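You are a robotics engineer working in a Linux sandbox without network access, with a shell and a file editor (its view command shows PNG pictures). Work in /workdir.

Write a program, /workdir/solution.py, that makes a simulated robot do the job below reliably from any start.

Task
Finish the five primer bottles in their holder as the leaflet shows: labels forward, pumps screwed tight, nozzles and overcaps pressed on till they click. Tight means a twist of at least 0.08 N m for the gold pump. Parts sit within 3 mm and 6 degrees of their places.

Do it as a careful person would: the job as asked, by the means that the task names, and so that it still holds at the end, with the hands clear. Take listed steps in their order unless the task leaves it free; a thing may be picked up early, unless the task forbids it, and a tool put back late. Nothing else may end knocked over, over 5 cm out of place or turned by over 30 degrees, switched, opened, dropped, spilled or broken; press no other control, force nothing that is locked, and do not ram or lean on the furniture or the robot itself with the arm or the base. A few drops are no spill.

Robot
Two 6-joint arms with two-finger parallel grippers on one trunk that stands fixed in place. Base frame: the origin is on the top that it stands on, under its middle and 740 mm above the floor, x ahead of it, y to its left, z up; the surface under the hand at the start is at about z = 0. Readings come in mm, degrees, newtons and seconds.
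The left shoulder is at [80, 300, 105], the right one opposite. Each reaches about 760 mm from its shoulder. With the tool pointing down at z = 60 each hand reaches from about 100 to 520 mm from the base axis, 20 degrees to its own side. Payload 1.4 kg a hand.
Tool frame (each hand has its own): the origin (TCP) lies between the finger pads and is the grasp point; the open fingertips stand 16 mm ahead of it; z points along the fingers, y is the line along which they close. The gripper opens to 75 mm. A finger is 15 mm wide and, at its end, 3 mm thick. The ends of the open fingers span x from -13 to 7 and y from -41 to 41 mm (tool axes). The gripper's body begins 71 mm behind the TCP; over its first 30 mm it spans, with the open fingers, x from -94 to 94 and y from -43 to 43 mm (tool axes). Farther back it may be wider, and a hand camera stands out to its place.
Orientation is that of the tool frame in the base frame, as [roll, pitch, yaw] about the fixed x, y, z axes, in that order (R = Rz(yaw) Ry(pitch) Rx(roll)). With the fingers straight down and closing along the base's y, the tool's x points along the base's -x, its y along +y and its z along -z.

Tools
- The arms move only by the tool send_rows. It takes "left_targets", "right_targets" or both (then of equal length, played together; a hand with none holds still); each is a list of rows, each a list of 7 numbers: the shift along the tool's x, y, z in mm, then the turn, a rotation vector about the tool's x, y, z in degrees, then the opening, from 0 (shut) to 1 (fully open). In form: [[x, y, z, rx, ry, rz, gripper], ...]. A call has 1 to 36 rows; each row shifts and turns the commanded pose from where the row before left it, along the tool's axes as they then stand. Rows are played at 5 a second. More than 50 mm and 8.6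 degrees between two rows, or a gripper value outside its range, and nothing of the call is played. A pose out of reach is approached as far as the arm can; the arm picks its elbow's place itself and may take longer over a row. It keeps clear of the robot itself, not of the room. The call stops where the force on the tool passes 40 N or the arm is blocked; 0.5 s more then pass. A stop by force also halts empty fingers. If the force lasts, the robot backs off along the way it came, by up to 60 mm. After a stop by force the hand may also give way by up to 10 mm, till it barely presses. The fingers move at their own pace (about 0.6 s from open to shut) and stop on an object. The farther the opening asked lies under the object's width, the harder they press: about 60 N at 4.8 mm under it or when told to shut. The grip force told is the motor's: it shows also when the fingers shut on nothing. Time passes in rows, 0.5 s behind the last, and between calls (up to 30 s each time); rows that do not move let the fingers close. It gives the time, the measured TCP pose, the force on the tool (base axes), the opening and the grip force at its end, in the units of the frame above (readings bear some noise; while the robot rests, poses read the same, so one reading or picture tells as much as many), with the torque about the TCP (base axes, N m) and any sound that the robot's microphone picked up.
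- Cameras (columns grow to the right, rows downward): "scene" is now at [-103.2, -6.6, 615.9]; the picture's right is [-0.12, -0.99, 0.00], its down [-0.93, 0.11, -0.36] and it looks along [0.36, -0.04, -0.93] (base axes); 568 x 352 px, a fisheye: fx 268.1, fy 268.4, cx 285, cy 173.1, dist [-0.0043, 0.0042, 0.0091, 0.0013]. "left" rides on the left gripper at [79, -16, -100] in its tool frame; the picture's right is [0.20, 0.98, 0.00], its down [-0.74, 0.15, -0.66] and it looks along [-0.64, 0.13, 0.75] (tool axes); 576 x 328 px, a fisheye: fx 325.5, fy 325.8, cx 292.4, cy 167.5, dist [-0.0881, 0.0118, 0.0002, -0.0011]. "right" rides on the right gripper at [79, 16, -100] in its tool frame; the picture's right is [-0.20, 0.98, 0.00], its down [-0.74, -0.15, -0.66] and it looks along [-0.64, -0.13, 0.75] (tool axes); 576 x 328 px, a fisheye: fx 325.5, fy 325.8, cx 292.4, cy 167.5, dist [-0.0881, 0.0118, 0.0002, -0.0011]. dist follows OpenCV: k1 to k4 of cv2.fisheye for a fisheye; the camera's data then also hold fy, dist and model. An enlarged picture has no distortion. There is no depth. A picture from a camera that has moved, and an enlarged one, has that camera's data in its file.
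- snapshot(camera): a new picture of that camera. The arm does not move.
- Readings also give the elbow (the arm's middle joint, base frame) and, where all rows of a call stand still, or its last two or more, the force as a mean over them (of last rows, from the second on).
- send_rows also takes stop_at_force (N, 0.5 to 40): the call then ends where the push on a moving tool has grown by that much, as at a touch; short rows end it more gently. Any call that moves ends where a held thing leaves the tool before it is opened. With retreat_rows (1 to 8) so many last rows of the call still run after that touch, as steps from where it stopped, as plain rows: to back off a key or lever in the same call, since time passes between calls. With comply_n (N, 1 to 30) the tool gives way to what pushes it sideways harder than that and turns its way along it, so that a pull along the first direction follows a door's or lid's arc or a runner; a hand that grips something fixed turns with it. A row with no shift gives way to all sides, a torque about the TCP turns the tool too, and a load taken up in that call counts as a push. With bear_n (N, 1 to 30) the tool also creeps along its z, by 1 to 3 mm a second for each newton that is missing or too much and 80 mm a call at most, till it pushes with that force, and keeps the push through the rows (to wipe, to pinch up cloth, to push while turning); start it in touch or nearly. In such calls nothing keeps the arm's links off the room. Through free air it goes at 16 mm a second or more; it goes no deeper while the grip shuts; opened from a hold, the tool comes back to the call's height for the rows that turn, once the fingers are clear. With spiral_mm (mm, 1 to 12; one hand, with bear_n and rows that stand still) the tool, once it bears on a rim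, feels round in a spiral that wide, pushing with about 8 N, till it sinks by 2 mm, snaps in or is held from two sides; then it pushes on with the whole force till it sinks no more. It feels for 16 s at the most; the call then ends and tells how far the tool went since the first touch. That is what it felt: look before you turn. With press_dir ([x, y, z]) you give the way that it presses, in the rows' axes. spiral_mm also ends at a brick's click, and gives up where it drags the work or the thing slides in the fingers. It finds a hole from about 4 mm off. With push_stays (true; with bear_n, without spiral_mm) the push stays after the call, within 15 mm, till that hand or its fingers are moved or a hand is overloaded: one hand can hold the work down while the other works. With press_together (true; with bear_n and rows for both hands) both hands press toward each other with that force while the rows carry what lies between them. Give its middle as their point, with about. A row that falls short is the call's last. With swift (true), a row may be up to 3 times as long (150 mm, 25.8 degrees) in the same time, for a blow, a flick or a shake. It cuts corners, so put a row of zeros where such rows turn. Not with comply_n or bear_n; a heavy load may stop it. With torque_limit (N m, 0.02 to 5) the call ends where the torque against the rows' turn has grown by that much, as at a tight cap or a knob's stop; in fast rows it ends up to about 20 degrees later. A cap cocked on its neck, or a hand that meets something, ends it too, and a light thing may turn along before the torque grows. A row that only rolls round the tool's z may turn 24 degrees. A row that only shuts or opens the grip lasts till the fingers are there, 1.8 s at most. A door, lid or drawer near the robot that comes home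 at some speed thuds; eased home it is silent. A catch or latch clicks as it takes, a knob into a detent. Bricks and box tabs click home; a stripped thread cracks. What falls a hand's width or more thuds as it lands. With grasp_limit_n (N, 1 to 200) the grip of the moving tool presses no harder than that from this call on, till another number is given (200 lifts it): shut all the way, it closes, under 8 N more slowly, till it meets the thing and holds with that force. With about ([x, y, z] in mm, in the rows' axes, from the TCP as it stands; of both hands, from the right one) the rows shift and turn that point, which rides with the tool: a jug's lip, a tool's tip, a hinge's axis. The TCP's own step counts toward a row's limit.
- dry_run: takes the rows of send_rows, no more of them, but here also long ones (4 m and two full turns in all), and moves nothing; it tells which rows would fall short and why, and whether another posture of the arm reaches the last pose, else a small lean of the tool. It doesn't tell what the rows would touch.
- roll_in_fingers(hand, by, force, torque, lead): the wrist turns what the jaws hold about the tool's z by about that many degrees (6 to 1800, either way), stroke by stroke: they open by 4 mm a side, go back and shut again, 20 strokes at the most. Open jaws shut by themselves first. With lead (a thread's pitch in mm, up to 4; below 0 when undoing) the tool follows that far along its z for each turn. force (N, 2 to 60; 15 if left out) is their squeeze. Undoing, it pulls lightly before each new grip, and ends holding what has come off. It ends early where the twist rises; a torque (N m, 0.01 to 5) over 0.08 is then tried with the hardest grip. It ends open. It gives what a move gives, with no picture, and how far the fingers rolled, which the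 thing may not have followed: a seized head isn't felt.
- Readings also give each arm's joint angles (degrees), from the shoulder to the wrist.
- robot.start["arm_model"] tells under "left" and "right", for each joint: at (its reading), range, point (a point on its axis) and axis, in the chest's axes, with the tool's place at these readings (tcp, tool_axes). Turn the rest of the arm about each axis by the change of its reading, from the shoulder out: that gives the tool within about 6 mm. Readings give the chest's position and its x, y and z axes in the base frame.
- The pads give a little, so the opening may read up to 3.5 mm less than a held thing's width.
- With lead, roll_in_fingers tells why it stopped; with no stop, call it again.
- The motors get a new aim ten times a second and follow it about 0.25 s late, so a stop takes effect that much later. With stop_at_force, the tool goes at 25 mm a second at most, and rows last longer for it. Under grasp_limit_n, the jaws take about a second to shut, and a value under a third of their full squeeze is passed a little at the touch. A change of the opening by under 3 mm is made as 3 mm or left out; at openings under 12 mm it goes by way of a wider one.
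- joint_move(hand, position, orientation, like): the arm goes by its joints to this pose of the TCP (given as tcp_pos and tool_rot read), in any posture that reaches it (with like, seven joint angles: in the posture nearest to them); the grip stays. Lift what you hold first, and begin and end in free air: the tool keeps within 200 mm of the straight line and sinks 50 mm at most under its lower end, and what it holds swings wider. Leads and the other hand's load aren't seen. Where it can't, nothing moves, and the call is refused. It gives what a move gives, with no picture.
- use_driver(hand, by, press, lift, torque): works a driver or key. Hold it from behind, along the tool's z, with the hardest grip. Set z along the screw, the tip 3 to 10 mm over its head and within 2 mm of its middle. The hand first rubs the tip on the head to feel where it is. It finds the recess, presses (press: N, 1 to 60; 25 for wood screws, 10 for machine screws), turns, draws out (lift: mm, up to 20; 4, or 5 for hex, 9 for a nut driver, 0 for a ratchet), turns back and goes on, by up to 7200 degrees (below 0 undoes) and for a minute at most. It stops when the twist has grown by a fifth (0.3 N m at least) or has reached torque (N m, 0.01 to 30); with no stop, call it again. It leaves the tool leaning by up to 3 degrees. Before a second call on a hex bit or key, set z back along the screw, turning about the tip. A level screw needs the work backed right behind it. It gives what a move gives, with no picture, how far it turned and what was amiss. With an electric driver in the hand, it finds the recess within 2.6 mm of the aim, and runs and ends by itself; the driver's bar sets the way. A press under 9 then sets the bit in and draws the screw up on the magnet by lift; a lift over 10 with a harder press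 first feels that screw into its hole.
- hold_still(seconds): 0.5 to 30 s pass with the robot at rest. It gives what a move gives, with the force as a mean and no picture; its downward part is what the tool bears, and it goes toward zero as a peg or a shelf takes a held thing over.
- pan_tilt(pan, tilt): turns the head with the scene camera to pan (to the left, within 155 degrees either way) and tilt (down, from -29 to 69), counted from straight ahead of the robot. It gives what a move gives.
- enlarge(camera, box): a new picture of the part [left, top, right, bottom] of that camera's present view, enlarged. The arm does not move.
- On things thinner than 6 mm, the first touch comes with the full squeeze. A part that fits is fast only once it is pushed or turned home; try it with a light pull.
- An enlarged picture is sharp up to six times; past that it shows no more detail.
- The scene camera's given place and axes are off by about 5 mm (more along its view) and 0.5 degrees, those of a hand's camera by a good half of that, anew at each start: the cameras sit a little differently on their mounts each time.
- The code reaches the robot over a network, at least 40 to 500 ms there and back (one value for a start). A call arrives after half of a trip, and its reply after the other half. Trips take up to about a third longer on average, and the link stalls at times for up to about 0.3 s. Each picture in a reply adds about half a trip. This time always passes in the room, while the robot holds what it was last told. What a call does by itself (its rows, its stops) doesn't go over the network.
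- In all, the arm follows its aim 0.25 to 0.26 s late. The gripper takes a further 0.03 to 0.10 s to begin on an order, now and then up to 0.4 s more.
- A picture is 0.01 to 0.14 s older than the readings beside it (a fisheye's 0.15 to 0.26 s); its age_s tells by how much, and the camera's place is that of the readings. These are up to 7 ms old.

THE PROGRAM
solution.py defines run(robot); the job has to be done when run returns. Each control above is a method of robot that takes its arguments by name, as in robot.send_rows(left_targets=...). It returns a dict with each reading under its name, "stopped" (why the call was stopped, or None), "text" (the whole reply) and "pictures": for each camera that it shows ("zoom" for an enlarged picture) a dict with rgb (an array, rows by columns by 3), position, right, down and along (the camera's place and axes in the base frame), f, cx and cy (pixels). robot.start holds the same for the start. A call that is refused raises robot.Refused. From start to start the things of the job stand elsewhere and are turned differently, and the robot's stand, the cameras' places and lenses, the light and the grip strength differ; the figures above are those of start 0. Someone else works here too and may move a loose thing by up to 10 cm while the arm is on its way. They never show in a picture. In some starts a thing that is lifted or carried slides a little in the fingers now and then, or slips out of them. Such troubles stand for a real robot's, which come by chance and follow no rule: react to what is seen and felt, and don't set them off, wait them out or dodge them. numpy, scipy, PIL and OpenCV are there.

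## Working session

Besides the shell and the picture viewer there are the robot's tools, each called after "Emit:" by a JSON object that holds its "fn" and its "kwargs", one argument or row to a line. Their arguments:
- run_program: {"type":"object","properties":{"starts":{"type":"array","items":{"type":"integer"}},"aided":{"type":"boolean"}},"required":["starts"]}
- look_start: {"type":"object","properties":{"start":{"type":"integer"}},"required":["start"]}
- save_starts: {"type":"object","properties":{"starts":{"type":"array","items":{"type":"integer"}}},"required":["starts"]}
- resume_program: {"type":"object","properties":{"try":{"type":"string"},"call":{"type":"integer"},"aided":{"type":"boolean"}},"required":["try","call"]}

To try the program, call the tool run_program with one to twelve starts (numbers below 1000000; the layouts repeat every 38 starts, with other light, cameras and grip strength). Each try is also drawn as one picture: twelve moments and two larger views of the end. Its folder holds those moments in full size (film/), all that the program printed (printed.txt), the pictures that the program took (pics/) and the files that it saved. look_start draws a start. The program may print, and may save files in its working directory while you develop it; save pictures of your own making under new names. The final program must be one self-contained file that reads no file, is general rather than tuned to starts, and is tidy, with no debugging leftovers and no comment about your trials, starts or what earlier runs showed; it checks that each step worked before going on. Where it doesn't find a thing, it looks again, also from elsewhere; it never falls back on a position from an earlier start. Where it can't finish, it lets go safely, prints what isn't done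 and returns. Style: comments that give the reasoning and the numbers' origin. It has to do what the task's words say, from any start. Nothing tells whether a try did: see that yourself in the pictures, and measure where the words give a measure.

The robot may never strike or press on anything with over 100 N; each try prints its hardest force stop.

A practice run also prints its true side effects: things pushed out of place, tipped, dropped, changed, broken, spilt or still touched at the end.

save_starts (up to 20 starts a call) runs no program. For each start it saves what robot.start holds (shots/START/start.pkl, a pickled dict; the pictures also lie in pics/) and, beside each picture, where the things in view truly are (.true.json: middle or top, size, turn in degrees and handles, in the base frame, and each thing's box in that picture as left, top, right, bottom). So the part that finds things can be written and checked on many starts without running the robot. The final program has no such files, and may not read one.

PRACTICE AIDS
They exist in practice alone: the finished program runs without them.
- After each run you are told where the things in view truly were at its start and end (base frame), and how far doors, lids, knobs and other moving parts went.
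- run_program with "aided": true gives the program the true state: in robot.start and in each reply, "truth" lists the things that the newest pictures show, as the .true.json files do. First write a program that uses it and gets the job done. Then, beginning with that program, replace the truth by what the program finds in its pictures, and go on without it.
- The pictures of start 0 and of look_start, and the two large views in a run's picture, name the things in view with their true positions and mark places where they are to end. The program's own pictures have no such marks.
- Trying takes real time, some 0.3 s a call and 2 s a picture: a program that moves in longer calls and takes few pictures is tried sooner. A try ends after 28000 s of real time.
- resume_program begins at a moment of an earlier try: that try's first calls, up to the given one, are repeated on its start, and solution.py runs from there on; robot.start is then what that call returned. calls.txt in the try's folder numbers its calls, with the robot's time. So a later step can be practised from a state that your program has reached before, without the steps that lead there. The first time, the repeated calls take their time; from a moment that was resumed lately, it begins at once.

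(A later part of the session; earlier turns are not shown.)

```bash
cd /workdir/dev; cat src/p4_robot.py src/p5_motion.py
```

```text
# ======================================================================================
# Driving the robot
# ======================================================================================

class Trouble(Exception):
    """A step did not work out; whoever catches this looks again and tries anew."""


class NoWay(Trouble):
    """The arm cannot get there, and has not moved."""


class Blocked(Trouble):
    """The hand has met something."""


# What an arm's readings leave out: the joints' offsets, their flex in degrees per N m, the
# gears' play, and how the camera and the arm's foot sit. Means and spreads are from fits.
OFFSET, FLEX, PLAY, MOUNT, FOOT = (slice(6 * k, 6 * k + 6) for k in range(5))
ERROR_MEAN = np.r_[[0] * 6, 0, 0.05, 0.15, 0.2, 1.0, 0, 0.1, 0.04, 0.04, 0.04, 0.04, 0.08, [0] * 12]
ERROR_SPREAD = np.r_[1.8, 1.5, 1.8, 2.2, 2.0, 3.0, 0.01, 0.07, 0.15, 0.4, 0.7, 0.1, [0.06] * 6,
                     [2.5] * 3, [0.3] * 3, 8, 5, 2.5, 0.3, 0.7, 0.01]


class Arm:
    """One arm. Poses and joint angles are the true ones unless they are called read or aim."""

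    def __init__(self, rig, name):
        self.rig, self.name, self.side = rig, name, 1 if name == "left" else -1
        self.read = rig.tool_reading(name)
        self.aim, self.aim_known = self.read, False
        self.given_mount = inv(self.read) @ camera_pose(rig.lenses[name])
        self.play, self.motors = np.zeros(6), self.read_q
        self.lead = np.zeros(6)  # of the joints' aim over their readings, as last seen in free air
        self.opening = FULL_OPENING
        self.held = self.grip = self.hold = None  # the part in the fingers, how, and its pose in the tool's frame
        self.set_errors(ERROR_MEAN)

    def set_errors(self, errors):
        self.errors = errors
        self.mount = self.given_mount @ step(errors[MOUNT])
        self.foot = moved(np.eye(4), errors[FOOT], arm_base(self.side))

    def bias(self, q):
        """True less read joint angles."""
        return self.errors[OFFSET] + self.errors[FLEX] * gravity_torques(self.side, q) - self.errors[PLAY] * self.play

    def frames(self, q):
        return [self.foot @ frame for frame in link_poses(self.side, q)]

    def forward(self, q):
        return self.foot @ forward(self.side, q)

    def inverse(self, T):
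        return inverse(self.side, inv(self.foot) @ T)

    def room(self, q):
        return joint_room(q - self.errors[OFFSET])

    @property
    def read_q(self):
        return inverse(self.side, self.read)

    @property
    def q(self):
        return self.read_q + self.bias(self.read_q)

    @property
    def pose(self):
        return self.forward(self.q)

    @property
    def width(self):
        return self.rig.readings[self.name + "_gripper_width"]

    @property
    def parked(self):
        return abs(self.read_q - PARKED).max() < 12

    def note(self, read):
        """Take a new reading of the tool's pose."""
        self.read = read
        self.motors_at(self.read_q)
        if self.held:
            self.held.pose = self.pose @ self.hold

    def motors_at(self, q):
        """Keep track of the side of its play on which each gear lies."""
        self.play = np.clip(self.play + (q - self.motors) / np.maximum(self.errors[PLAY], 0.03), -1, 1)
        self.motors = q

    def body(self, with_camera=True, q=None):
        q = self.q if q is None else q
        hand = hand_pieces(self.width) + CAMERA_PIECES[self.side] * with_camera
        return [Thing("robot", self.forward(q), hand)] + [
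            Thing("robot", frame, pieces) for frame, pieces in zip(self.frames(q), LINK_PIECES)]

    def rows_to(self, aims):
        rows = []
        for aim in aims:
            rows.append([*map(float, twist_of(inv(self.aim) @ aim)), self.opening / FULL_OPENING])
            self.aim, q = aim, inverse(self.side, aim)
            self.motors_at(np.clip(self.motors, q - 0.5, q + 0.5))  # friction lets them lag so much
        return rows

    def aims_along(self, corners, pace=lambda q: 1.0):
        """Aims along straight lines in joint space; pace tells which share of a row's limit each step may take."""
        aims, here = [], inverse(self.side, self.aim)
        for corner in corners:
            fine = np.linspace(here, corner, 60)
            poses = forward(self.side, fine)
            steps = inv(poses[:-1]) @ poses[1:]
            sizes = np.maximum(norm(steps[:, :3, 3], axis=1) / 48,
                               np.degrees(Rotation.from_matrix(steps[:, :3, :3]).magnitude()) / 8.2)
            run = np.r_[0, np.cumsum(sizes / pace(fine[1:]) + 1e-9)]
            at = np.interp(np.linspace(0, run[-1], int(run[-1]) + 2)[1:], run, np.linspace(0, 1, 60))
            aims += list(forward(self.side, here + at[:, None] * (corner - here)))
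            here = corner
        return aims


class Rig:
    """The robot's controls, its newest readings and its cameras."""

    def __init__(self, robot):
        self.robot, self.readings = robot, robot.start
        self.lenses = robot.start["pictures"]
        self.arms = [Arm(self, "left"), Arm(self, "right")]
        self.wood = {name: wood_colour(picture) for name, picture in self.lenses.items()}
        self.head, self.head_error = camera_pose(self.lenses["scene"]), np.eye(4)
        self.things = []  # all that is known to stand on the bench
        self.snaps = 0    # how many have been heard
        self.dice = np.random.default_rng(2)

    def tool_reading(self, name):
        T = shift(*self.readings[name + "_tcp_pos"])
        T[:3, :3] = Rotation.from_euler("xyz", self.readings[name + "_tool_rot"], degrees=True).as_matrix()
        return T

    def call(self, control, **arguments):
        try:
            reply = getattr(self.robot, control)(**arguments)
        except self.robot.Refused as refusal:
            for arm in self.arms:
                arm.aim, arm.aim_known = arm.read, False
            raise Trouble(f"{control} was refused: {refusal}") from None
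        self.snaps += any(line.startswith("heard") and "snap" in line for line in reply["text"].splitlines())
        if "left_tcp_pos" in reply:
            self.readings = reply
            for arm in self.arms:
                arm.note(self.tool_reading(arm.name))
        return reply

    def play(self, aims, **options):
        """Send each arm through its aims. Gives the last reply; after a stop the rest is dropped."""
        count = max(len(each) for each in aims.values())
        aims = {arm: list(each) + [each[-1]] * (count - len(each)) for arm, each in aims.items()}
        for first in range(0, count, 36):
            rows = {arm.name + "_targets": arm.rows_to(each[first:first + 36]) for arm, each in aims.items()}
            reply = self.call("send_rows", **rows, **options)
            if "out of reach" in reply["text"]:
                reply["stopped"] = "out of reach"
            if reply["stopped"] or "bear_n" in options or "comply_n" in options:
                for arm in aims:
                    arm.aim, arm.aim_known = arm.read, False
            if reply["stopped"]:
                break
        return reply

    def besides(self, *things):
        return [thing for thing in self.things if thing not in things]

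    def turn_head(self, pan, tilt):
        self.call("pan_tilt", pan=pan, tilt=tilt)
        self.head = camera_pose(self.call("snapshot", camera="scene")["pictures"]["scene"])

    def look(self, arm, points):
        """An enlarged view of these points, from that arm's camera or (with None) the head's."""
        name = arm.name if arm else "scene"
        lens = self.lenses[name]
        pose = arm.pose @ arm.mount if arm else self.head @ self.head_error
        pixels = fisheye_pixels(lens, apply(inv(pose), points))
        size = np.array(lens["rgb"].shape[1::-1])
        low, high = np.clip(pixels.min(0), 0, size), np.clip(pixels.max(0), 0, size)
        half = np.clip((high - low).max() / 2, 48, size / 2)  # 96 px is the sharpest enlargement
        middle = np.clip((low + high) / 2, half, size - half)
        corners = [int(round(v)) for v in (*(middle - half), *(middle + half))]
        picture = self.call("enlarge", camera=name, box=corners)["pictures"]["zoom"]
        if arm:
            arm.note(camera_pose(picture) @ inv(arm.given_mount))
            pose = arm.pose @ arm.mount
        else:
            pose = camera_pose(picture) @ self.head_error
        parts = [part for each in self.arms for part in each.body(with_camera=each is not arm)]
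        return View(picture, pose, self.wood[name], parts)


# ======================================================================================
# Keeping clear, and getting about
# ======================================================================================

PARKED = np.array([-10, -45, 95, 45, 90, 0.0])  # drawn back and up, out of the head camera's view
OVER_PARTS = 110.0                              # well over a loose bottle (76), wherever it may have been put
FAR = 45.0                                      # gaps wider than this are all the same


def gaps(centres, radii, things):
    """For each set of balls, its least distance from things (FAR at most)."""
    least = np.full(centres.shape[:-1], FAR)
    radii = np.broadcast_to(radii, least.shape)
    low, high = centres.reshape(-1, 3).min(0), centres.reshape(-1, 3).max(0)
    for thing in things:
        reach = thing.radius + FAR
        if norm(thing.middle - np.clip(thing.middle, low, high)) < reach + radii.max():
            near = ((centres - thing.middle) ** 2).sum(-1) < (reach + radii) ** 2
            if near.any():
                least[near] = np.minimum(least[near], thing.distance(centres[near]) - radii[near])
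    return least.min(-1)


def carried_points(arm):
    return apply(arm.hold, arm.held.skin) if arm.held else np.zeros((0, 3))


def clearances(arm, q, opening, carried=(), without=(), other_q=None):
    """How far the arm and the points that it carries stay from things, robot and bench at each of the joint angles q."""
    frames, balls = arm.frames(q), hand_balls(arm.side, opening)
    tool = frames[-1] @ shift(*TCP)
    hand = apply(tool, balls[:, :3])
    links = [apply(frames[k], each[:, :3]) for k, each in LINK_BALLS.items()]
    centres = np.concatenate([hand, *links, apply(tool, np.reshape(carried, (-1, 3)))], -2)
    radii = np.concatenate([balls[:, 3], *(each[:, 3] for each in LINK_BALLS.values()), np.zeros(len(carried))])
    things = arm.rig.besides(arm.held, *without)
    robot = [part for other in arm.rig.arms if other is not arm for part in other.body(q=other_q)]
    robot += [thing for thing in things if thing.kind == "pole"]
    to_robot = [gaps(centres, radii, robot)]
    to_robot += [(LINK_PIECES[k][0].distance(apply(inv(frames[k]), hand)) - balls[:, 3]).min(-1) for k in (0, 1)]
    # The robot's pieces are generous, and near them the controller has the last word: it may
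    # refuse from 30 mm on, and may allow 15 mm of seeming overlap.
    to_robot = np.interp(np.min(to_robot, axis=0), (-40, -16, -4, 30, FAR), (-24, 0, 2, 11, FAR))
    # The bench's height is known far better than any thing's place, so the fingertips need less of a gap.
    to_bench = ((hand[..., 2] - balls[:, 3]) * np.where(balls[:, 2] > -15, 5.0, 1.3)).min(-1)
    return np.array([gaps(centres, radii, [thing for thing in things if thing not in robot]), to_robot, to_bench])


def clearance(arm, q, opening, carried=(), without=()):
    """The least of these, once the other arm has drawn back."""
    return clearances(arm, q, opening, carried, without, PARKED).min(0)


def lowest(arm, q, carried=()):
    """The height of the lowest point of the hand and of what it carries."""
    balls = np.vstack([hand_balls(arm.side, arm.opening), *(np.r_[point, 0] for point in carried)])
    return (apply(arm.forward(q), balls[:, :3])[..., 2] - balls[:, 3]).min(-1)


def reachable(arm, T):
    """Joint angles for T, with the hand tipped outward as far as its wrist needs for that."""
    out = heading(T[:3, 3] - arm_base(arm.side))
    tips = turn("z", out) @ turn("y", -np.arange(0, 90, 1.0)) @ turn("z", -out)
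    q = arm.inverse(shift(*T[:3, 3]) @ tips @ shift(*-T[:3, 3]) @ T)
    possible = arm.room(q + (0, 0, 0, 3, 0, 0)) > 1  # the controller keeps the wrist some degrees from its end
    if not possible.any():
        raise Trouble(f"the {arm.name} arm does not reach there")
    return q[possible.argmax()]


def way_out(arm, q, direction, margin):
    """Postures from q in that direction, till the hand is clear of everything or would draw nearer to something."""
    path, carried = [q], carried_points(arm)
    with contextlib.suppress(Trouble):
        for distance in range(15, 166, 15):
            path.append(reachable(arm, shift(*distance * direction) @ arm.forward(q)))
    path = np.array(path)
    gap = np.minimum(clearances(arm, path, arm.opening, carried)[:2], [[margin], [6]])
    enough = (gap[0] == margin) & (lowest(arm, path, carried) > OVER_PARTS)
    enough[:-1] |= (gap[:, 1:] < np.maximum.accumulate(gap, 1)[:, :-1] - 2.5).any(0)
    enough[-1] = True
    return list(path[:enough.argmax() + 1])


def is_clear(arm, corners, margin):
    """Whether the way through these joint angles keeps that margin from things, and stays over all loose parts."""
    if len(corners) > 2 and arm.room(np.array(corners[1:-1])).min() < 3:
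        return False
    path = np.vstack([np.linspace(a, b, int(abs(b - a).max() / 2.5) + 2) for a, b in zip(corners, corners[1:])])
    run = np.r_[0, np.cumsum(norm(np.diff(arm.forward(path)[:, :3, 3], axis=0), axis=1))]

    def keeps(gap, wanted, slope):
        # Next to its ends the way may be as tight as these are, and has to open up from there.
        ends = np.minimum(gap[0] + slope * run, gap[-1] + slope * (run[-1] - run))
        return (gap >= np.minimum(wanted, ends - 2.5)).all()

    if not keeps(lowest(arm, path, carried_points(arm)), OVER_PARTS - 10, 0.5):
        return False
    to_things, to_robot, _ = clearances(arm, path, arm.opening, carried_points(arm))
    return keeps(to_things, margin, margin / 160) and keeps(to_robot, 8, 0.03)


def routes(arm, goal, least):
    """Clear ways in joint space, as lists of corners: out, across (over raised postures if need be) and in.

    Those come first that go straight up and down, and of these the ones with most room.
    """
    def tucked(q, share):
        return q + share * (np.r_[q[0], -15, 75, 70, 90, q[5]] - q)

    def directions(q):
        """Up, back along the fingers, and up and away from the arm's foot."""
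        T = arm.forward(q)
        return UP, -T[:3, 2], unit(UP + 0.7 * unit((T[:3, 3] - arm_base(arm.side)) * (1, 1, 0)))

    def crossings(a, b):
        yield []
        for share in (0.15, 0.35, 0.65, 1.0):
            yield [tucked((a + b) / 2, share)]
            yield [tucked(a, share), tucked(b, share)]
        for _ in range(12):
            yield [tucked(q, dice.uniform(0.1, 1)) + dice.normal(0, (15, 10, 10, 10, 15, 15)) for q in (a, b)]

    dice = np.random.default_rng(0)
    for k, margin in itertools.product(range(3), (margin for margin in (36, 22, 12) if margin >= least)):
        out, back = (way_out(arm, q, directions(q)[k], margin) for q in (arm.q, goal))
        for across in crossings(out[-1], back[-1]):
            if is_clear(arm, [out[-1], *across, back[-1]], margin):
                yield [*out[1:], *across, *back[::-1]]
                break


def follow(arm, corners):
    """Go through these true joint angles and come to rest. At speed the arm strays by over 15 mm, so it slows near things."""
    def pace(aims):
        gap = clearances(arm, aims + arm.bias(aims[0]), arm.opening, carried_points(arm))[0]
        return np.interp(gap, (15, FAR), (0.3, 1))

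    aims = arm.aims_along([q - arm.bias(q) for q in corners], pace)
    if arm.rig.play({arm: aims + aims[-1:]})["stopped"]:
        raise Trouble(f"the {arm.name} arm was stopped on its way")
    arm.lead = inverse(arm.side, arm.aim) - arm.read_q


def objections(arm, corners):
    """Whether the controller has something against going through these joint angles, and whether against the last."""
    aims = arm.aims_along([q - arm.bias(q) for q in corners])
    aims = [arm.aim] + aims[::-(len(aims) // 36 + 1)][::-1]
    rows = [[*map(float, twist_of(inv(a) @ b)), arm.opening / FULL_OPENING] for a, b in zip(aims, aims[1:])]
    text = arm.rig.call("dry_run", **{arm.name + "_targets": rows})["text"]
    return "fall short" in text, "no clear posture" in text


def find_aim(arm):
    """Rows count from the commanded pose, which is not told; a joint move of no length fixes it."""
    if not arm.aim_known:
        angles = Rotation.from_matrix(arm.read[:3, :3]).as_euler("xyz", degrees=True)
        arm.aim = arm.read
        with contextlib.suppress(Trouble):
            reply = arm.rig.call("joint_move", hand=arm.name, position=arm.read[:3, 3].tolist(),
                                 orientation=angles.tolist())
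            arm.aim_known = not reply["stopped"]


def travel(arm, goal, onward=(), least=12):
    """Go to these joint angles through free air, provided that the tool can go on through the poses onward."""
    find_aim(arm)
    for way in routes(arm, goal, least):
        refused, hopeless = objections(arm, way + [arm.inverse(T) for T in onward])
        if not refused:
            return follow(arm, way)
        if hopeless:
            break
    raise NoWay(f"there is no clear way for the {arm.name} arm")


def aims_for(arm, poses):
    """Aims for these poses of the tool, with the lead over the readings that the joints last needed.

    So those that have no need to move stay where friction holds them.
    """
    path = arm.inverse(np.array(poses))
    if arm.room(path).min() < -1:
        raise Trouble(f"the {arm.name} arm cannot go straight there")
    return [forward(arm.side, q - arm.bias(q) + arm.lead) for q in path]


def line(start, end, stride):
    """Poses from start to end, no more than stride mm and 5 degrees apart."""
    twist = motion_between(start, end, start[:3, 3])
    count = int(max(norm(twist[:3]) / stride, norm(twist[3:]) / 5)) + 1
    return [moved(start, twist * k / count, start[:3, 3]) for k in range(1, count + 1)]


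def go_through(arm, poses):
    aims = aims_for(arm, poses)
    if arm.rig.play({arm: aims + aims[-1:]})["stopped"]:
        raise Trouble(f"the {arm.name} hand was stopped")


def steer(arm, T, tolerance, point=(0, 0, 8), stride=14.0):
    """Bring the tool straight to T, till that point of it is within tolerance; height counts half.

    The joints trail their aim by some millimetres, so this is corrected after each stride.
    Friction makes a correction land about 0.5 mm off at random, so the last may take a few.
    """
    find_aim(arm)
    lag = (arm.aim - arm.read)[:3, 3]
    for goal in line(arm.pose, T, stride) + [None] * 5:
        arm.lead = inverse(arm.side, arm.aim) - arm.read_q
        miss = motion_between(arm.pose, T, apply(arm.pose, point))
        if norm(miss[:3] * (1, 1, 0.5)) < tolerance and norm(miss[3:]) < 0.8:
            break
        if goal is None:  # a full correction tends to overshoot
            goal = moved(arm.pose, 0.85 * miss, apply(arm.pose, point))
        go_through(arm, line(arm.pose, goal, 8.0))
        trace("lag", norm((arm.aim - arm.read)[:3, 3] - lag))
        if norm((arm.aim - arm.read)[:3, 3] - lag) > 13:  # the arm gives about 1 mm to a newton
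            raise Blocked(f"the {arm.name} hand has met something")
    arm.lead = inverse(arm.side, arm.aim) - arm.read_q


def relax(arm):
    """Take back whatever the arm presses with."""
    find_aim(arm)
    aims = arm.aims_along([arm.read_q + arm.lead])
    arm.rig.play({arm: aims + aims[-1:]})


def rise(arm, height):
    """Go straight up; the hand tips outward if its wrist needs that."""
    find_aim(arm)
    heights = np.linspace(0, height, int(height / 10) + 2)[1:]
    go_through(arm, [arm.forward(reachable(arm, raised(arm.pose, each))) for each in heights])


def set_opening(arm, opening, **options):
    arm.opening = opening
    return arm.rig.play({arm: [arm.aim] * 2}, **options)


def park(arm):
    if not arm.parked:
        travel(arm, PARKED)


def take_turn(arm):
    """Only one arm works at a time; the other draws back."""
    for other in arm.rig.arms:
        if other is not arm:
            park(other)
```

```bash
cd /workdir/dev; cat src/p8_grasps.py; cat runner.py; cat build.py; cat t66.py; cat t67.py
```

```text
# ======================================================================================
# Choosing how to take a part and where to put it
# ======================================================================================

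class Grip:
    """One way of holding a kind of part."""

    def __init__(self, width, height, depth, squeeze, aside=0.0, play=11.0):
        self.width = width      # across the place where it is held
        self.height = height    # of that place over the part's lower end
        self.depth = depth      # of that place along the tool's z; the fingertips end at 16
        self.aside = aside      # of that place along the tool's x; the pads end at 6.5
        self.squeeze = squeeze  # the pads' friction is about 0.7, so they pass on 1.4 times this
        self.opening = width + play


# A part is fitted with its first grip. The others are for moving one that is hemmed in: a pump by
# its body, tube or stem, and a nozzle by its rim (also to turn it over) or with the pads' edge.
GRIPS = {colour: [Grip(34.0, 47.0, 5.0, 30.0)] for colour in COLOURS}
GRIPS["pump"] = [Grip(25.0, 61.0, 8.5, 30.0), Grip(9.2, 43.0, 11.0, 20.0), Grip(3.6, 24.0, 12.0, 20.0, play=8.5),
                 Grip(3.6, 5.0, 12.0, 20.0, play=8.5), Grip(5.0, 82.5, 12.0, 20.0, aside=3.0, play=7.5)]
GRIPS["nozzle"] = [Grip(15.9, 8.0, 10.0, 25.0), Grip(15.9, 4.5, 11.5, 25.0), Grip(15.9, 9.0, 11.5, 25.0, aside=3.0)]
GRIPS["overcap"] = [Grip(25.4, 19.0, 8.0, 20.0)]
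# How far each part goes straight down from where it first meets what takes it.
STROKES = {**dict.fromkeys(COLOURS, HOLDER_TOP - POCKET_FLOOR), "pump": 60.1, "nozzle": 8.2, "overcap": 22.8}
HOVER = 52.0  # so far back along the fingers, their tips are clear of any part and the camera has it in view

# With that arm and grip, take part so that it has the pose hold in the tool's frame, and bring it to
# goal: its seat at pocket or, if that is None, another place on the bench.
Move = collections.namedtuple("Move", "score arm part grip hold goal pocket")


def stands(part):
    return abs(part.axis[2]) > 0.8


def drawn_back(T, distance):
    return T @ shift(z=-distance)


def hand_gaps(arm, poses, opening, thing):
    balls = hand_balls(arm.side, opening)
    return gaps(apply(poses, balls[:, :3]), balls[:, 3], [thing])


def rate(arm, stations, opening, without=(), carried=()):
    """How good each way of the tool is; stations holds a stack of poses for each stage of these ways.

    The score is about the least room on the way, in mm or in degrees of a joint, and 12 at the
    most. Below 0 the way won't do.
    """
    q = arm.inverse(np.array(stations))
    room = arm.room(q).min(0)
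    gap = np.where(room > 2, FAR, -99.0)
    for stage in q:
        alive = gap > -3
        if alive.any():
            gap[alive] = np.minimum(gap[alive], clearance(arm, stage[alive], opening, carried, without))
    return np.minimum(np.minimum(gap - 1.5, room + 2), 9.0) + np.minimum(gap, 15) / 8 + np.minimum(room, 20) / 18 - 0.2


def rate_grasps(arm, part, grip, poses, without=()):
    """The hand comes along its fingers, and lifts straight up."""
    stations = [poses, drawn_back(poses, 20), drawn_back(poses, HOVER), raised(poses, 30)]
    return rate(arm, stations, grip.opening, [part, *without])


def grasps(arm, part, grip, without=()):
    """The arm's possible grasps of the part, as lists of (score, hold) in which the part leans alike in the fingers."""
    if part.kind in COLOURS:
        spins = np.arange(0, 360, 90)
    else:
        spins = heading(part.pose[2, :3]) + np.arange(0, 360, 12)
    turns, leans = (each.ravel() for each in np.meshgrid(np.arange(len(spins)), np.arange(-180, 180, 7.5)))
    poses = part.pose @ hand_pose((0, 0, grip.height), spins[turns], leans) @ shift(-grip.aside, 0, -grip.depth)
    slant = np.degrees(np.arccos(np.clip(-poses[:, 2, 2], -1, 1)))
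    bank = np.degrees(np.arcsin(np.clip(abs(poses[:, 2, 1]), 0, 1)))
    # Where the fingertips would come too near to what the part rests on, slide them up between the pads.
    tips = [(x, y * (grip.opening / 2 + 2.5), 16) for x in (FINGER_FRONT, FINGER[1, 1]) for y in (1, -1)]
    ground = part.corners()[:, 2].min()
    lack = np.maximum((2.2 if ground < 4 else ground + 3.2) - apply(poses, tips)[..., 2].min(-1), 0)
    upward = UP - poses[:, :3, 1] * poses[:, 2:3, 1]
    poses[:, :3, 3] += upward * (lack / np.maximum(upward[:, 2], 0.1))[:, None]
    chosen = np.flatnonzero((slant < 54) & (bank < 40) & (lack < 3.6) & (arm.room(arm.inverse(poses)) > 2))
    if not len(chosen):
        return []
    poses = poses[chosen]
    fits = hand_gaps(arm, poses, grip.width, part) > -1.2
    for distance in (0, 12, 24, 38):
        fits &= hand_gaps(arm, drawn_back(poses, distance), grip.opening, part) > 2.5
    chosen, poses, groups = chosen[fits], poses[fits], collections.defaultdict(list)
    for k, pose, score in zip(chosen, poses, rate_grasps(arm, part, grip, poses, without)):
        if score > 0:
            awkward = 0.015 * slant[k] + 0.03 * bank[k] + 0.8 * (grip is not GRIPS[part.kind][0])
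            groups[leans[k], turns[k] % 2 * (part.kind in COLOURS)].append(
                (score * (1 - awkward / 12), inv(pose) @ part.pose))
    return [sorted(group, key=lambda each: -each[0]) for group in groups.values()]


def ease(arms, part, without=()):
    """The score of the part's best grasp."""
    return max((group[0][0] for arm in arms for grip in GRIPS[part.kind]
                for group in grasps(arm, part, grip, without)), default=0.0)


def jointly(*scores):
    """A move is as good as its worst stage; the others only tell equals apart."""
    return 0.9 * min(scores) + 0.1 * np.mean(scores)


def seatings(arm, part, hold, seat, base, without=()):
    """The poses that are as good as seat for the part, and the score of bringing it there, held so."""
    goals = seat @ turn("z", np.arange(0, 360, 180 if part.kind in COLOURS else 10))
    poses, stroke, grip = goals @ inv(hold), STROKES[part.kind], GRIPS[part.kind][0]
    stations = [raised(poses, height) for height in (0, stroke / 2 + 5, stroke + 14)]
    scores = rate(arm, stations, grip.opening, [part, *without] + [base] * (base.kind == "stack"))
    if part.kind != "pump":  # from right above the part hides its seat, and from the side that is out of the picture
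        scores *= np.interp(angle_between((inv(hold) @ arm.mount)[:3, 3], UP), (7, 22, 78, 95), (0.7, 1, 1, 0.35))
    return goals, np.where(hand_gaps(arm, poses, grip.width, base) > 0.5, scores, -99)


def direct_moves(arms, part, seat, base, pocket, known, without=()):
    """All moves that bring the part to its seat in one go; known keeps what has been worked out already."""
    moves, grip = [], GRIPS[part.kind][0]
    for arm in arms:
        if (arm, part) not in known:
            known[arm, part] = grasps(arm, part, grip, without)
        for group in known[arm, part]:
            hold = group[0][1]
            key = (arm, pocket, *np.round(hold[:3, 2], 2), round(abs(hold[1, 0])) * (part.kind in COLOURS))
            if key not in known:
                known[key] = seatings(arm, part, hold, seat, base, without)[1].max()
            moves += [Move(jointly(score, known[key]), arm, part, grip, hold, seat, pocket)
                      for score, hold in group if known[key] > 0]
    return moves


def free_spots(rig):
    """A few roomy places on the bench that both arms reach."""
    cells = np.array([(x, y, 12.0) for x in range(150, 451, 15) for y in range(-300, 301, 15)])
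    room = np.min([thing.distance(cells) * (0.6 if thing.kind == "holder" else 1) for thing in rig.things], axis=0)
    worth, spots = np.minimum(room, 65) - 0.07 * norm(cells[:, :2] - (230, 0), axis=1), []
    while len(spots) < 7:
        spots.append(cells[worth.argmax()])
        worth[norm(cells - spots[-1], axis=1) < 55] = -np.inf
    return np.array(spots)


def rests(arm, part, grip, hold, spots):
    """Poses in which the arm can put the part, held so, down at one of these spots: (score, pose)."""
    upright = np.degrees(np.arctan2(-hold[0, 2], -hold[2, 2]))  # the hand's lean at which it stands
    points, yaws, found = apply(hold, part.skin), np.tile(np.arange(0, 360, 20), len(spots)), []
    tipping = np.degrees(np.arctan2(part.pieces[0].half[0], part.local_middle[2]))
    for tilt in (90, -90) if part.kind == "pump" else (0, 90, -90):
        wanted = (upright + tilt + 180) % 360 - 180
        # Near the bench the hand cannot lean far; a part that is let go past its tipping point topples the rest.
        spare = min((90 - tipping if tilt else tipping) - 12, 30)
        for lean in {np.clip(wanted, -most, most) for most in (35, 54) if abs(wanted) < most + spare}:
            poses = hand_pose(np.zeros(3), yaws, np.full(len(yaws), lean))
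            poses[:, :2, 3] = np.repeat(spots, 18, axis=0)[:, :2] - apply(poses @ hold, [part.local_middle])[:, 0, :2]
            poses[:, 2, 3] = -apply(poses[0], points)[:, 2].min()
            scores = rate(arm, [poses, raised(poses, 35)], grip.opening, [part], points)
            scores *= (1 - 0.012 * abs(wanted - lean)) * (0.5 if tilt and part.kind != "pump" else 1)
            found += [(scores[k], poses[k] @ hold) for k in np.flatnonzero(scores > 0)]
    return found


def relay_moves(arms, part):
    """The best moves that put the part down at a free spot, from where it may be easier to take."""
    moves, spots = [], free_spots(arms[0].rig)
    for arm in arms:
        options = [(group, grip) for grip in GRIPS[part.kind] for group in grasps(arm, part, grip)]
        for group, grip in sorted(options, key=lambda option: -option[0][0][0])[:14 if part.kind == "pump" else 30]:
            for placing, pose in rests(arm, part, grip, group[0][1], spots):
                tool = pose @ inv(group[0][1])
                moves += [Move(jointly(score, placing), arm, part, grip, hold, tool @ hold, None)
                          for score, hold in group[:5]]
    return moves


def righting(arms, part, lying, known):
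    """The score of the best move that would stand the part up if it lay so; known keeps what has been worked out."""
    best, grip = 0.0, GRIPS[part.kind][0]
    for arm in arms:
        for score, hold in (group[0] for group in grasps(arm, lying, grip, [part])):
            key = (arm, "up", *np.round(hold[:3, 2], 2))
            if key not in known:
                placings = rests(arm, part, grip, hold, free_spots(arm.rig))
                known[key] = max((placing for placing, pose in placings if pose[2, 2] > 0.8), default=0.0)
            best = max(best, min(score, known[key]))
    return best


def come_to_rest(part, pose):
    """The part as it will stand or lie once it is let go in that pose."""
    axis = pose[:3, 2] * ((0, 0, 1) if abs(pose[2, 2]) > 0.7 else (1, 1, 0))
    resting = part.at(aligned(pose, axis, apply(pose, part.local_middle)))
    return resting.at(raised(resting.pose, -resting.corners()[:, 2].min()))
"""Development wrapper: logs, overlays and checkpoints around the real program."""
from exp_cal import *
import core
def f(p): return f'{p.kind}({p.middle[0]:.0f},{p.middle[1]:.0f},{p.middle[2]:.0f}|{np.degrees(np.arccos(np.clip(p.axis[2],-1,1))):.0f})'
def how(m):
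    T=m.part.pose@inv(m.hold); return f'{m.arm.name[0]} slant{np.degrees(np.arccos(-T[2,2])):.0f} bank{np.degrees(np.arcsin(abs(T[2,1]))):.0f} w{m.grip.width:.0f} s{m.score:.1f}'
class JobTracer(Tracer):
    lags=[]
    def __call__(s,what,*a):
        if what!='lag' and s.lags: log('  lags',*s.lags); s.lags.clear()
        n=s.robot.n+s.base; g=s.g; t=f"[{n} {g.readings['clock']:.0f}s {time.time()-s.t0:.0f}r]"
        if what=='move':
            m=a[1]; log('==',t,f(m.part),how(m),'->',a[2] if a[2] is not None else f(m.part.at(m.goal)),a[0].counts)
        elif what=='step': checkpoint(a[0],g,f'ck{n}.pkl'); log('checkpoint',n)
        elif what=='stock': log('stock',t,[f(p)+f'{getattr(p,"quality",0):.2f}' for p in a[0].loose()])
        elif what=='trouble': log('!!',t,a[1],'|',brief(s.robot.last)[:300]); log(''.join(traceback.format_tb(a[1].__traceback__)[1:]).replace('/workdir/dev/','').replace('\n   ','')[:900])
        elif what=='lag': s.lags.append(round(a[0]))
        elif what=='push': log(f'  [{n}] push aim {a[0]:.0f} left {a[1]:.1f} force {a[2]:.1f}','SNAP'*a[3])
        else: Tracer.__call__(s,what,*a)
class Listening(Logged):
    def __getattr__(s,name):
        fn=Logged.__getattr__(s,name)
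        def call(**k):
            r=fn(**k); b=brief(r) if name!='dry_run' else ''
            if (r['stopped'] and 'torque' not in r['stopped']) or ('heard' in b and 'snap' not in b): log(f'  [{s.n}] ~~',name,b[:300])
            return r
        return call
def go(robot,ck=None,prep=None):
    robot=Listening(robot); robot.views=[]; keep_cases()
    try:
        if ck:
            job=pickle.load(open(ck,'rb')); g=job.rig; g.robot=robot; g.readings=robot.start
        else: job=Job(robot); g=job.rig
        record_views(g,robot); tr=JobTracer(g,robot); tr.t0=time.time(); tr.base=int(ck.split('ck')[-1][:-4]) if ck else 0
        if prep: prep(job)
        (job.work(),job.wind_up()) if ck else job.run()
    finally: robot.save(views=robot.views); pickle.dump(CASES,open('cases.pkl','wb'))
CASES=[]
def freeze(things): return [(t.kind,t.pose.copy(),None if t.kind in SHAPES else t.pieces) for t in things]
def keep_cases():
    m0,h0=core.measure,core.measure_hold
    def measure(view,thing,others,*a,**k):
        CASES.append(dict(what='measure',n=view.n,thing=freeze([thing])[0],others=freeze([o for o in others if norm(o.middle-thing.middle)<o.radius+260]),a=a,k=k)); return m0(view,thing,others,*a,**k)
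    def measure_hold(arm,view,*a,**k):
        p=arm.held; CASES.append(dict(what='hold',n=view.n,thing=freeze([p])[0],others=freeze([o for o in arm.rig.besides(p) if norm(o.middle-p.middle)<o.radius+400]),tool=arm.pose,grip=GRIPS[p.kind].index(arm.grip) if arm.grip in GRIPS[p.kind] else 0)); return h0(arm,view,*a,**k)
    core.measure,core.measure_hold=measure,measure_hold
def load_cases(run,pick=lambda c:True):
    d=f'/workdir/runs/{run}'; cs=[c for c in pickle.load(open(d+'/cases.pkl','rb')) if pick(c)]
    for c in cs:
        v=load_view(d,c['n']); yield dict(c,view=v,thing=Thing(*c['thing']),others=[Thing(*o) for o in c['others']],run=run)
_L={}
def load_view(d,n):
    if d not in _L: _L.clear(); _L[d]=({e['n']:e for e in load_run(d) if 'refused' not in e},{r['n']:r for r in pickle.load(open(d+'/extra.pkl','rb'))['views']})
    lg,vs=_L[d]; r=vs[n]; parts=[]
    for side,q,foot,w,cam in r['bodies']:
        parts+=[Thing('robot',foot@forward(side,q),hand_pieces(w)+CAMERA_PIECES[side]*cam)]+[Thing('robot',foot@f,p) for f,p in zip(link_poses(side,q),LINK_PIECES)]
    v=View(rgb(lg[n]['pics']['zoom']),r['pose'],r['wood'],parts); v.__dict__.update({k:x for k,x in r.items() if k not in('pose','wood')}); return v
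import glob,sys
src=''.join(open(f).read() for f in sorted(glob.glob('/workdir/dev/src/p*.py'))).rstrip()+'\n'
open('/workdir/dev/core.py','w').write(src)
if 'final' in sys.argv: open('/workdir/solution.py','w').write(src)
import re,sys,glob
for kind in ('nozzle','overcap'):
  for d in sorted(glob.glob('/workdir/runs/03[2-9]_*')+glob.glob('/workdir/runs/04*')):
    try: L=open(d+'/log.txt').read()
    except: continue
    for blk in L.split('== [')[1:]:
        h=blk.split('\n')[0]
        if f'] {kind}(' not in h: continue
        P=re.findall(r'\[(\d+)\] push aim (\S+) left (\S+) force (\S+) ?(SNAP)?',blk)
        if P: print(kind[0],d.split('/')[-1].replace('_start','s'),P[0][0],h.split(') ')[1][:9],h.split('-> ')[1][0],' '.join(f'{p[2]}@{float(p[3]):.0f}{"*" if p[4] else ""}' for p in P))
from runner import *
import re
# lateral drift of the read TCP during nozzle and overcap pushes, in (tool x, tool y) seen from above
for kind in ('nozzle',):
  for d in sorted(glob.glob('/workdir/runs/03[3-9]_*')):
    try: L=open(d+'/log.txt').read(); G={e['n']:e for e in pickle.load(open(d+'/log.pkl','rb')) if 'refused' not in e}
    except: continue
    for blk in L.split('== [')[1:]:
        h=blk.split('\n')[0]
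        if f'] {kind}(' not in h: continue
        P=re.findall(r'\[(\d+)\] push aim (\S+) left (\S+) force (\S+) ?(SNAP)?',blk)
        if not P: continue
        a={'l':'left','r':'right'}[h.split(') ')[1][0]]; n=int(P[0][0]); k=n-1
        while a+'_tcp_pos' not in G[k]['reply']: k-=1
        r=G[k]['reply']; R=Rotation.from_euler('xyz',r[a+'_tool_rot'],degrees=True).as_matrix(); y=unit(R[:,1]*(1,1,0)); x=np.cross(UP,y)
        ds=[np.subtract(G[int(p[0])]['reply'][a+'_tcp_pos'],r[a+'_tcp_pos']) for p in P[:6]]
        m=re.findall(r'measure stack score (\S+) seen \S+ moved \[(.*?)\]',blk)
        print(d.split('/')[-1].replace('_start','s'),n,h.split(') ')[1][:9],' '.join(f'({v@x:.1f},{v@y:.1f})' for v in ds),'|',m[0][0],m[0][1].split()[2])
```

```bash
cd /workdir/dev; cat src/p7_survey.py
```

```text
# ======================================================================================
# Finding the bench's fittings
# ======================================================================================

def slab(xs, ys, zs):
    return box(xs, ys, zs, "other", traced=False)


# What else is there, with a little to spare: these count from the holder's middle ...
FITTINGS = [[slab((-90, 165), (-720, -495), (0, 75)), slab((110, 420), (-900, -495), (0, 350))],  # tester stand
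            [slab((425, 600), (-900, 700), (0, 900))], [slab((-600, 600), (620, 800), (0, 900))]]  # wall, shelves
# ... and these from the base: the head's pole and the arms' feet.
SHAPES["pole"] = [lathe([(53, 0), (53, 45)], "robot"),
                  Piece([(x + dx, y, z) for x, z in ((5, 0), (-185, 600)) for dx in (-42, 42) for y in (-38, 38)], "robot")]
SHAPES["foot"] = [slab((-37, 36), (-101, 101), (0, 8))]
# The leaflet is a board that leans back by 26 degrees; its frame lies in the middle of its foot.
SHAPES["leaflet"] = [
    Piece(apply(turn("y", 26), list(itertools.product((0, 4), (-210, 210), (0, 306)))), "white"),
    Piece([(x, y, z) for x, z in ((6, 0), (175, 0), (140, 272)) for y in (-208, 208)], "other", traced=False)]


def top_view(views, colours, xs, ys, z):
    """How much each point of a grid at that height has one of these colours, in the view that says most."""
    points = np.stack([*np.meshgrid(xs, ys, indexing="ij"), np.full((len(xs), len(ys)), z)], -1)
    result = np.zeros(points.shape[:2], np.float32)
    for view in views:
        pixels = view.project(points)
        result = np.maximum(result, view.shows(pixels) * sum(sample(view.likeness(c), pixels) for c in colours))
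    return result


def find_holder(views):
    """The holder is the slate bar of its size with none of that colour round it."""
    xs, ys = np.arange(120, 520, 2.0), np.arange(-560, 620, 2.0)
    dark = top_view(views, ("slate", "black"), xs, ys, HOLDER_TOP - 3)
    inside, around = (cv2.boxFilter(dark, -1, size, normalize=False, borderType=cv2.BORDER_CONSTANT)
                      for size in ((151, 33), (171, 53)))
    i, j = np.unravel_index((2 * inside - around).argmax(), dark.shape)
    return Thing("holder", shift(xs[i], ys[j]))


def find_leaflet(views, holder):
    """Its foot is the place behind the holder where the bench turns white over the board's width."""
    xs, ys = holder.pose[0, 3] + np.arange(150, 330, 2.0), holder.pose[1, 3] + np.arange(-400, 500, 2.0)
    white = cv2.boxFilter(top_view(views, ("white",), xs, ys, 0), -1, (210, 7), borderType=cv2.BORDER_CONSTANT)
    rise = white[8:] - white[:-8]
    i, j = np.unravel_index(rise.argmax(), rise.shape)
    leaflet = Thing("leaflet", shift(xs[i + 4], ys[j]))
    leaflet.pose = Fit(views, leaflet, [], (5, 8, 0.01, 0.01, 0.5, 3), reach=14, pivot=leaflet.pose[:3, 3]).pose
    return leaflet


# ======================================================================================
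# Finding the parts
# ======================================================================================

# The patch by which a part is first noticed: its colour, its size and its height in the part.
PATCHES = {colour: (colour, 42.0, 36.0) for colour in COLOURS}
PATCHES.update(pump=("gold", 24.0, 63.0), nozzle=("white", 16.0, 7.0), overcap=("dark", 28.0, 15.0))
KINDS = {**dict.fromkeys(COLOURS, 1), "pump": 5, "nozzle": 5, "overcap": 5}
BENCH_FRONT = -40.0
SURE = 0.78  # a match's quality; labels, tabs and shadows that happen to look like a part get up to about 0.67


def patch_map(view, kind):
    likeness = view.likeness(PATCHES[kind][0])
    if kind in COLOURS:  # bridge the label, which is 23 mm high
        size = int(14 * view.scale(view.on_level(view.size / 2, 0))) * 2 + 1
        return cv2.morphologyEx(likeness, cv2.MORPH_CLOSE, np.ones((size, size)))
    return np.clip(likeness / 1.5 - 1.5, 0, 1) if kind == "overcap" else likeness


def patches(view, kind):
    """Pixels at which the view has a patch of that kind's colour and size."""
    size = PATCHES[kind][1] * view.scale(view.on_level(view.size / 2, 0))
    skip = max(int(size / 12), 1)
    image = cv2.blur(patch_map(view, kind), (skip, skip))[::skip, ::skip]
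    inner, outer = (cv2.GaussianBlur(image, (0, 0), share * size / skip) for share in (0.22, 0.7))
    standing_out = inner - 0.8 * outer
    peaks = (standing_out == cv2.dilate(standing_out, np.ones((7, 7)))) & (standing_out > 0.15)
    return np.argwhere(peaks)[:, ::-1] * float(skip)


def in_sight(eye, points, things):
    """Which of these points none of the things hides from eye."""
    reach, free = norm(points - eye, axis=1), np.ones(len(points), bool)
    for _, _, hits in first_hits(eye, unit(points - eye), things):
        free &= hits > reach
    return free


def unhidden(view, points, others):
    """Which of these points the view shows."""
    in_field = view.shows(view.project(points)) & (view.depth(points) > 20)
    return in_field & in_sight(view.eye, points, others + view.robot_parts)


def quality_of(view, part, fit, others):
    """From 0 to 1: how well outline and colour agree with the part, and how much of it shows."""
    whole = Outline(view, part, [], free=True)
    showing = fit.seen * whole.total / max(len(whole.points), 1)
    main = part.pieces[0]
    inside = apply(part.pose, main.middle + np.vstack([(main.corners[::3] - main.middle) * k for k in (0.4, 0.75)]))
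    inside = inside[unhidden(view, inside, others)]
    filled = sample(patch_map(view, part.kind), view.project(inside)).mean() if len(inside) else 0.0
    score = fit.score
    if part.kind == "nozzle" and score > 0.4:  # its shaded side is as bright as the wood, so go by colour
        contrast = Outline(view, part, others).contrast(np.zeros((1, 1, 2)), 2 * view.scale(part.middle))
        score = np.clip(contrast / 0.6, 0, 1).sum() / max(len(contrast), 1)
    return score * min(showing + 0.25, 1) * min(filled / 0.45, 1)


def rest_poses(kind, odd):
    """The usual or the odd ways in which such a part rests, with its patch over the origin.

    Each comes with whether something has to prop the part up for it.
    """
    def tipped(tilt, floor=0.0):
        pose = turn("y", tilt) @ shift(z=-PATCHES[kind][2])
        pose = raised(pose, floor - Thing(kind, pose).corners()[:, 2].min())
        yaws = np.arange(0, 360, 10) if tilt else np.arange(0, 90 if kind in COLOURS else 1, 12)
        return [(each @ turn("z", spin), floor > 0 or tilt % 90 > 0)
                for each in turn("z", yaws) @ pose for spin in ((0, 90) if kind in COLOURS else (0,))]

    if not odd:
        return tipped(90 if kind == "pump" else 0)
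    if kind == "pump":  # its tube leans on the holder, or its head has slid into a pocket
        return tipped(110) + tipped(128, POCKET_FLOOR) + tipped(90, HOLDER_TOP)
    if kind == "overcap":  # it is too wide to stay on the holder's ledge
        return tipped(90)
    in_pocket = tipped(0, POCKET_FLOOR) + tipped(55) + tipped(72) + tipped(110) if kind in COLOURS else []
    return tipped(90) + tipped(0, HOLDER_TOP) + tipped(90, HOLDER_TOP) + in_pocket


def tell_ends(view, part, others):
    """A nozzle's or overcap's outline is much the same either way round; its open end shows as a dark hole."""
    length = 2 * part.local_middle[2]
    other_way = part.pose @ shift(z=length) @ turn("x", 180)
    top_shown, foot_shown = sorted((part.pose, other_way), key=lambda pose: -pose[:3, 2] @ (view.eye - part.middle))
    slant = angle_between(top_shown[:3, 2], view.eye - apply(top_shown, (0, 0, length)))

    def face(*radii):
        return apply(top_shown, np.vstack([ring(radius, length, n=12) for radius in radii]))

    def brightness(points, percentile=50):
        return np.percentile(sample(view.rgb, view.project(points)).mean(1), percentile) + 0.1

    if slant > 62 or not unhidden(view, face(2, 6), others).all():
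        return
    if part.kind == "nozzle":  # a hole is at most 0.8 times as bright as the ring round it, a top at least 0.95
        is_open, sure = brightness(face(1, 2, 3), 12) < 0.85 * brightness(face(5.6)), True
    else:
        # The inside is at most 0.04 times as bright as the bench, unless the camera looks right
        # down it. The glossy top has 0.3, but only 0.07 where it mirrors the hand.
        share = brightness(face(2, 4.5, 7)) / brightness(ring(32, 0, *part.middle[:2]), 65)
        is_open, sure = share < 0.055, share < 0.04 or share > 0.25
    part.pose, part.ends_known = foot_shown if is_open else top_shown, sure


def label_evidence(view, bottle, others):
    """Above 0 if the view shows labels where the bottle's pose has them, below 0 if they are on the other two sides.

    Across a label's upper and lower edge ln(RGB) changes by 0.5 or more, on a bare side by 0.15 at the most.
    """
    evidence = 0.0
    for k in range(4):
        side = bottle.pose @ turn("z", 90 * k)
        inner, outer = (apply(side, [(17.3, y, z) for y in range(-10, 11, 4) for z in heights])
                        for heights in ((30.2, 47.6), (24.7, 53.1)))
        shown = unhidden(view, inner, others) & unhidden(view, outer, others)
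        if shown.sum() >= 4 and angle_between(side[:3, 0], view.eye - inner.mean(0)) < 78:
            inside, outside = (np.log(sample(view.rgb, view.project(points[shown])) + 4) for points in (inner, outer))
            evidence += (-1) ** k * min(norm(np.median(inside - outside, 0)) - 0.3, 0.3)
    return evidence


def tell_way_round(view, part, others):
    """Correct what the outline alone hardly shows."""
    if part.kind in COLOURS and label_evidence(view, part, others) < 0:
        part.pose = part.pose @ turn("z", 90)
    elif part.kind in ("nozzle", "overcap") and not part.ends_known:
        tell_ends(view, part, others)


def match(view, kind, pixel, others, odd):
    """The part of that kind that best explains the patch at pixel, with its quality; or None."""
    guesses = []
    guess = Thing(kind, np.eye(4))
    for pose, propped in rest_poses(kind, odd):
        height = apply(pose, (0, 0, PATCHES[kind][2]))[2]
        patch = view.on_level(pixel, height)
        guess = guess.at(shift(*patch[:2]) @ pose)
        if gaps(apply(guess.pose, guess.skin), 0.0, others) < 12 if propped else gaps(patch[None], 0.0, others) > 0:
            score, pixels = best_shift(view, guess, others, 0.25 * PATCHES[kind][1] * view.scale(patch))
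            guesses.append((score, guess.at(shift(*view.on_level(pixel + pixels, height) - patch) @ guess.pose)))
    best = None
    for score, guess in sorted(guesses, key=lambda each: -each[0])[:3]:
        if score > 0.15:
            tilt = 6.0 if odd and PATCHES[kind][2] > 30 else 0.3  # the long ones may lean on something
            fit = Fit([view], guess, others, (4, 4, 0.3, tilt, tilt, 8), reach=5)
            part = guess.at(fit.pose)
            part.quality = quality_of(view, part, fit, others)
            if best is None or part.quality > best.quality:
                best = part
    if best:
        tell_way_round(view, best, others)
    return best


def overlap(a, b):
    """Whether two things reach into each other by more than measuring can explain."""
    def cores(thing):
        return apply(thing.pose, np.vstack([piece.middle + (piece.corners[::5] - piece.middle) * k
                                            for piece in thing.pieces for k in (0, 0.5)]))
    return a.distance(cores(b)).min() < -1.5 or b.distance(cores(a)).min() < -1.5


def unexplained(view, kind, pixel, others, odd):
    """Whether a patch lies over the bench and belongs to none of the others."""
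    height = 40.0 if odd else 13.0 if kind == "pump" else PATCHES[kind][2]
    patch, bench = view.on_level(pixel[None], height), view.on_level(pixel[None], 0.0)
    return (patch[0, 0] > BENCH_FRONT and unhidden(view, patch, others)[0]
            and unhidden(view, bench, [other for other in others if other.kind == kind])[0])


def find_parts(views, wanted, known, odd=False):
    """The parts that the views show besides the known things; wanted tells how many of each kind are sought."""
    sought = [(view, kind, pixel) for kind, count in wanted.items() if count > 0
              for view in views for pixel in patches(view, kind)]
    parts = []
    for least in (SURE, 0.65):  # the sure ones first, as they may hide some of the others
        others = known + parts
        matches = [match(view, kind, pixel, others, odd) for view, kind, pixel in sought
                   if sum(part.kind == kind for part in parts) < wanted[kind]
                   and unexplained(view, kind, pixel, others, odd)]
        for part in sorted(filter(None, matches), key=lambda each: -each.quality):
            trace("match", part)
            if (part.quality > least and sum(other.kind == part.kind for other in parts) < wanted[part.kind]
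                    and not any(overlap(part, other) for other in parts + [k for k in known if k.kind in KINDS])):
                parts.append(part)
    return parts


def head_views(rig, holder):
    """The head camera's enlarged views of all the bench on which parts may lie."""
    views = []
    for y in holder.pose[1, 3] + np.array([410, 150, -110, -370]):
        rig.turn_head(0.8 * heading((380, y)), 56)
        views += [rig.look(None, ring(195, 20, x, y, n=8)) for x in (140, 460)]
    return views


class Search:
    """Keeps the odds that a missing part lies at each place, and takes a hand's camera where they are best."""

    def __init__(self, rig, holder):
        self.rig = rig
        xs, ys = np.arange(0, 421 + holder.pose[0, 3] - 20, 20.0), holder.pose[1, 3] + np.arange(-480, 581, 20.0)
        cells = np.array([(x, y, 10.0) for x in xs for y in ys])
        bodies = rig.things + [arm.body()[1] for arm in rig.arms]
        self.cells = cells[gaps(cells[:, None], 0.0, bodies) > 5]
        self.odds = np.ones(len(self.cells))

    def note(self, views):
        """A part is seldom missed in plain view, but more often where it seems to touch something."""
        for offsets, factor in ((ring(10, 0, n=4), 0.25), (np.vstack([ring(22, 0, n=4), ring(22, 22, n=4)]), 0.1)):
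            shown = [np.all([unhidden(view, self.cells + offset, self.rig.things) for offset in offsets], axis=0)
                     for view in views]
            self.odds[np.any(shown, axis=0)] *= factor

    def near(self, part, distance):
        return norm(self.cells[:, :2] - part.middle[:2], axis=1) < distance

    def look(self):
        count, dice = 250, self.rig.dice
        targets = self.cells[dice.choice(len(self.cells), count, p=self.odds / self.odds.sum())]
        yaw, slant, distance = dice.uniform((-180, 0, 250), (180, 35, 380), (count, 3)).T
        sight = hand_pose(targets, yaw, slant)
        eyes = targets - sight[:, :3, 2] * distance[:, None]
        options = []
        for arm in self.rig.arms:
            poses = hand_pose(eyes, yaw, slant - 27)  # at 27 degrees to the fingers the camera sees past their tips
            poses[:, :3, 3] -= poses[:, :3, :3] @ arm.mount[:3, 3]
            q = arm.inverse(poses)
            for k in np.flatnonzero(arm.room(q) > 3)[:25]:
                if lowest(arm, q[k]) > OVER_PARTS and clearance(arm, q[k:k + 1], FULL_OPENING)[0] > 30:
                    near = norm(self.cells - targets[k], axis=1) < 0.3 * distance[k]
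                    free = in_sight(eyes[k], self.cells[near], self.rig.things + [arm.body()[1]])
                    options.append((self.odds[near][free].sum(), arm, q[k], ring(0.4 * distance[k], 10, *targets[k, :2])))
        for _, arm, q, field in sorted(options, key=lambda each: -each[0])[:6]:
            try:
                take_turn(arm)
                arm.opening = FULL_OPENING
                travel(arm, q)
            except Trouble:
                continue
            return [self.rig.look(arm, field)]
        return []


def survey(rig, holder, wanted, urgent, former):
    """Find the wanted loose parts afresh: with the head's camera, then with the hands' for the rest.

    The search goes on for longer while one of the urgent kinds is missing. former tells where the
    parts were before, if they have been found before; some may have fallen since.
    """
    for arm in rig.arms:
        park(arm)
    views = head_views(rig, holder)
    rig.things = [thing for thing in rig.things if thing.kind != "leaflet"] + [find_leaflet(views, holder)]
    wanted, unsure, search = dict(wanted), [], Search(rig, holder)

    def is_near(part, others):
        return any(other.kind == part.kind and norm(other.middle - part.middle) < 15 for other in others)

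    def accept(part):
        if wanted[part.kind] > 0 and not any(overlap(part, other) for other in rig.things if other.kind in KINDS):
            rig.things.append(part)
            wanted[part.kind] -= 1

    def take_stock(views, odd_kinds):
        """A doubtful match draws the search there, and counts only if nothing better turns up."""
        search.note(views)
        for odd in (False, True):
            sought = {kind: count for kind, count in wanted.items() if kind in odd_kinds or not odd}
            for part in find_parts(views, sought, rig.things, odd):
                if part.quality > SURE:
                    accept(part)
                else:
                    if sum(is_near(part, [other]) for other in unsure) < 2:
                        search.odds[search.near(part, 35)] = 10
                    unsure.append(part)

    take_stock(views, KINDS if former else ["pump"])
    for part in former:
        if not is_near(part, rig.things):
            search.odds *= 1 + 6 * search.near(part, 45) + 3 * search.near(part, 120)
    for look in range(32):
        if any(count for kind, count in wanted.items() if look < 14 or kind in urgent):
            take_stock(search.look(), KINDS if former or look > 4 else ["pump"])
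    for part in sorted(unsure, key=lambda each: -each.quality):
        accept(part)
```

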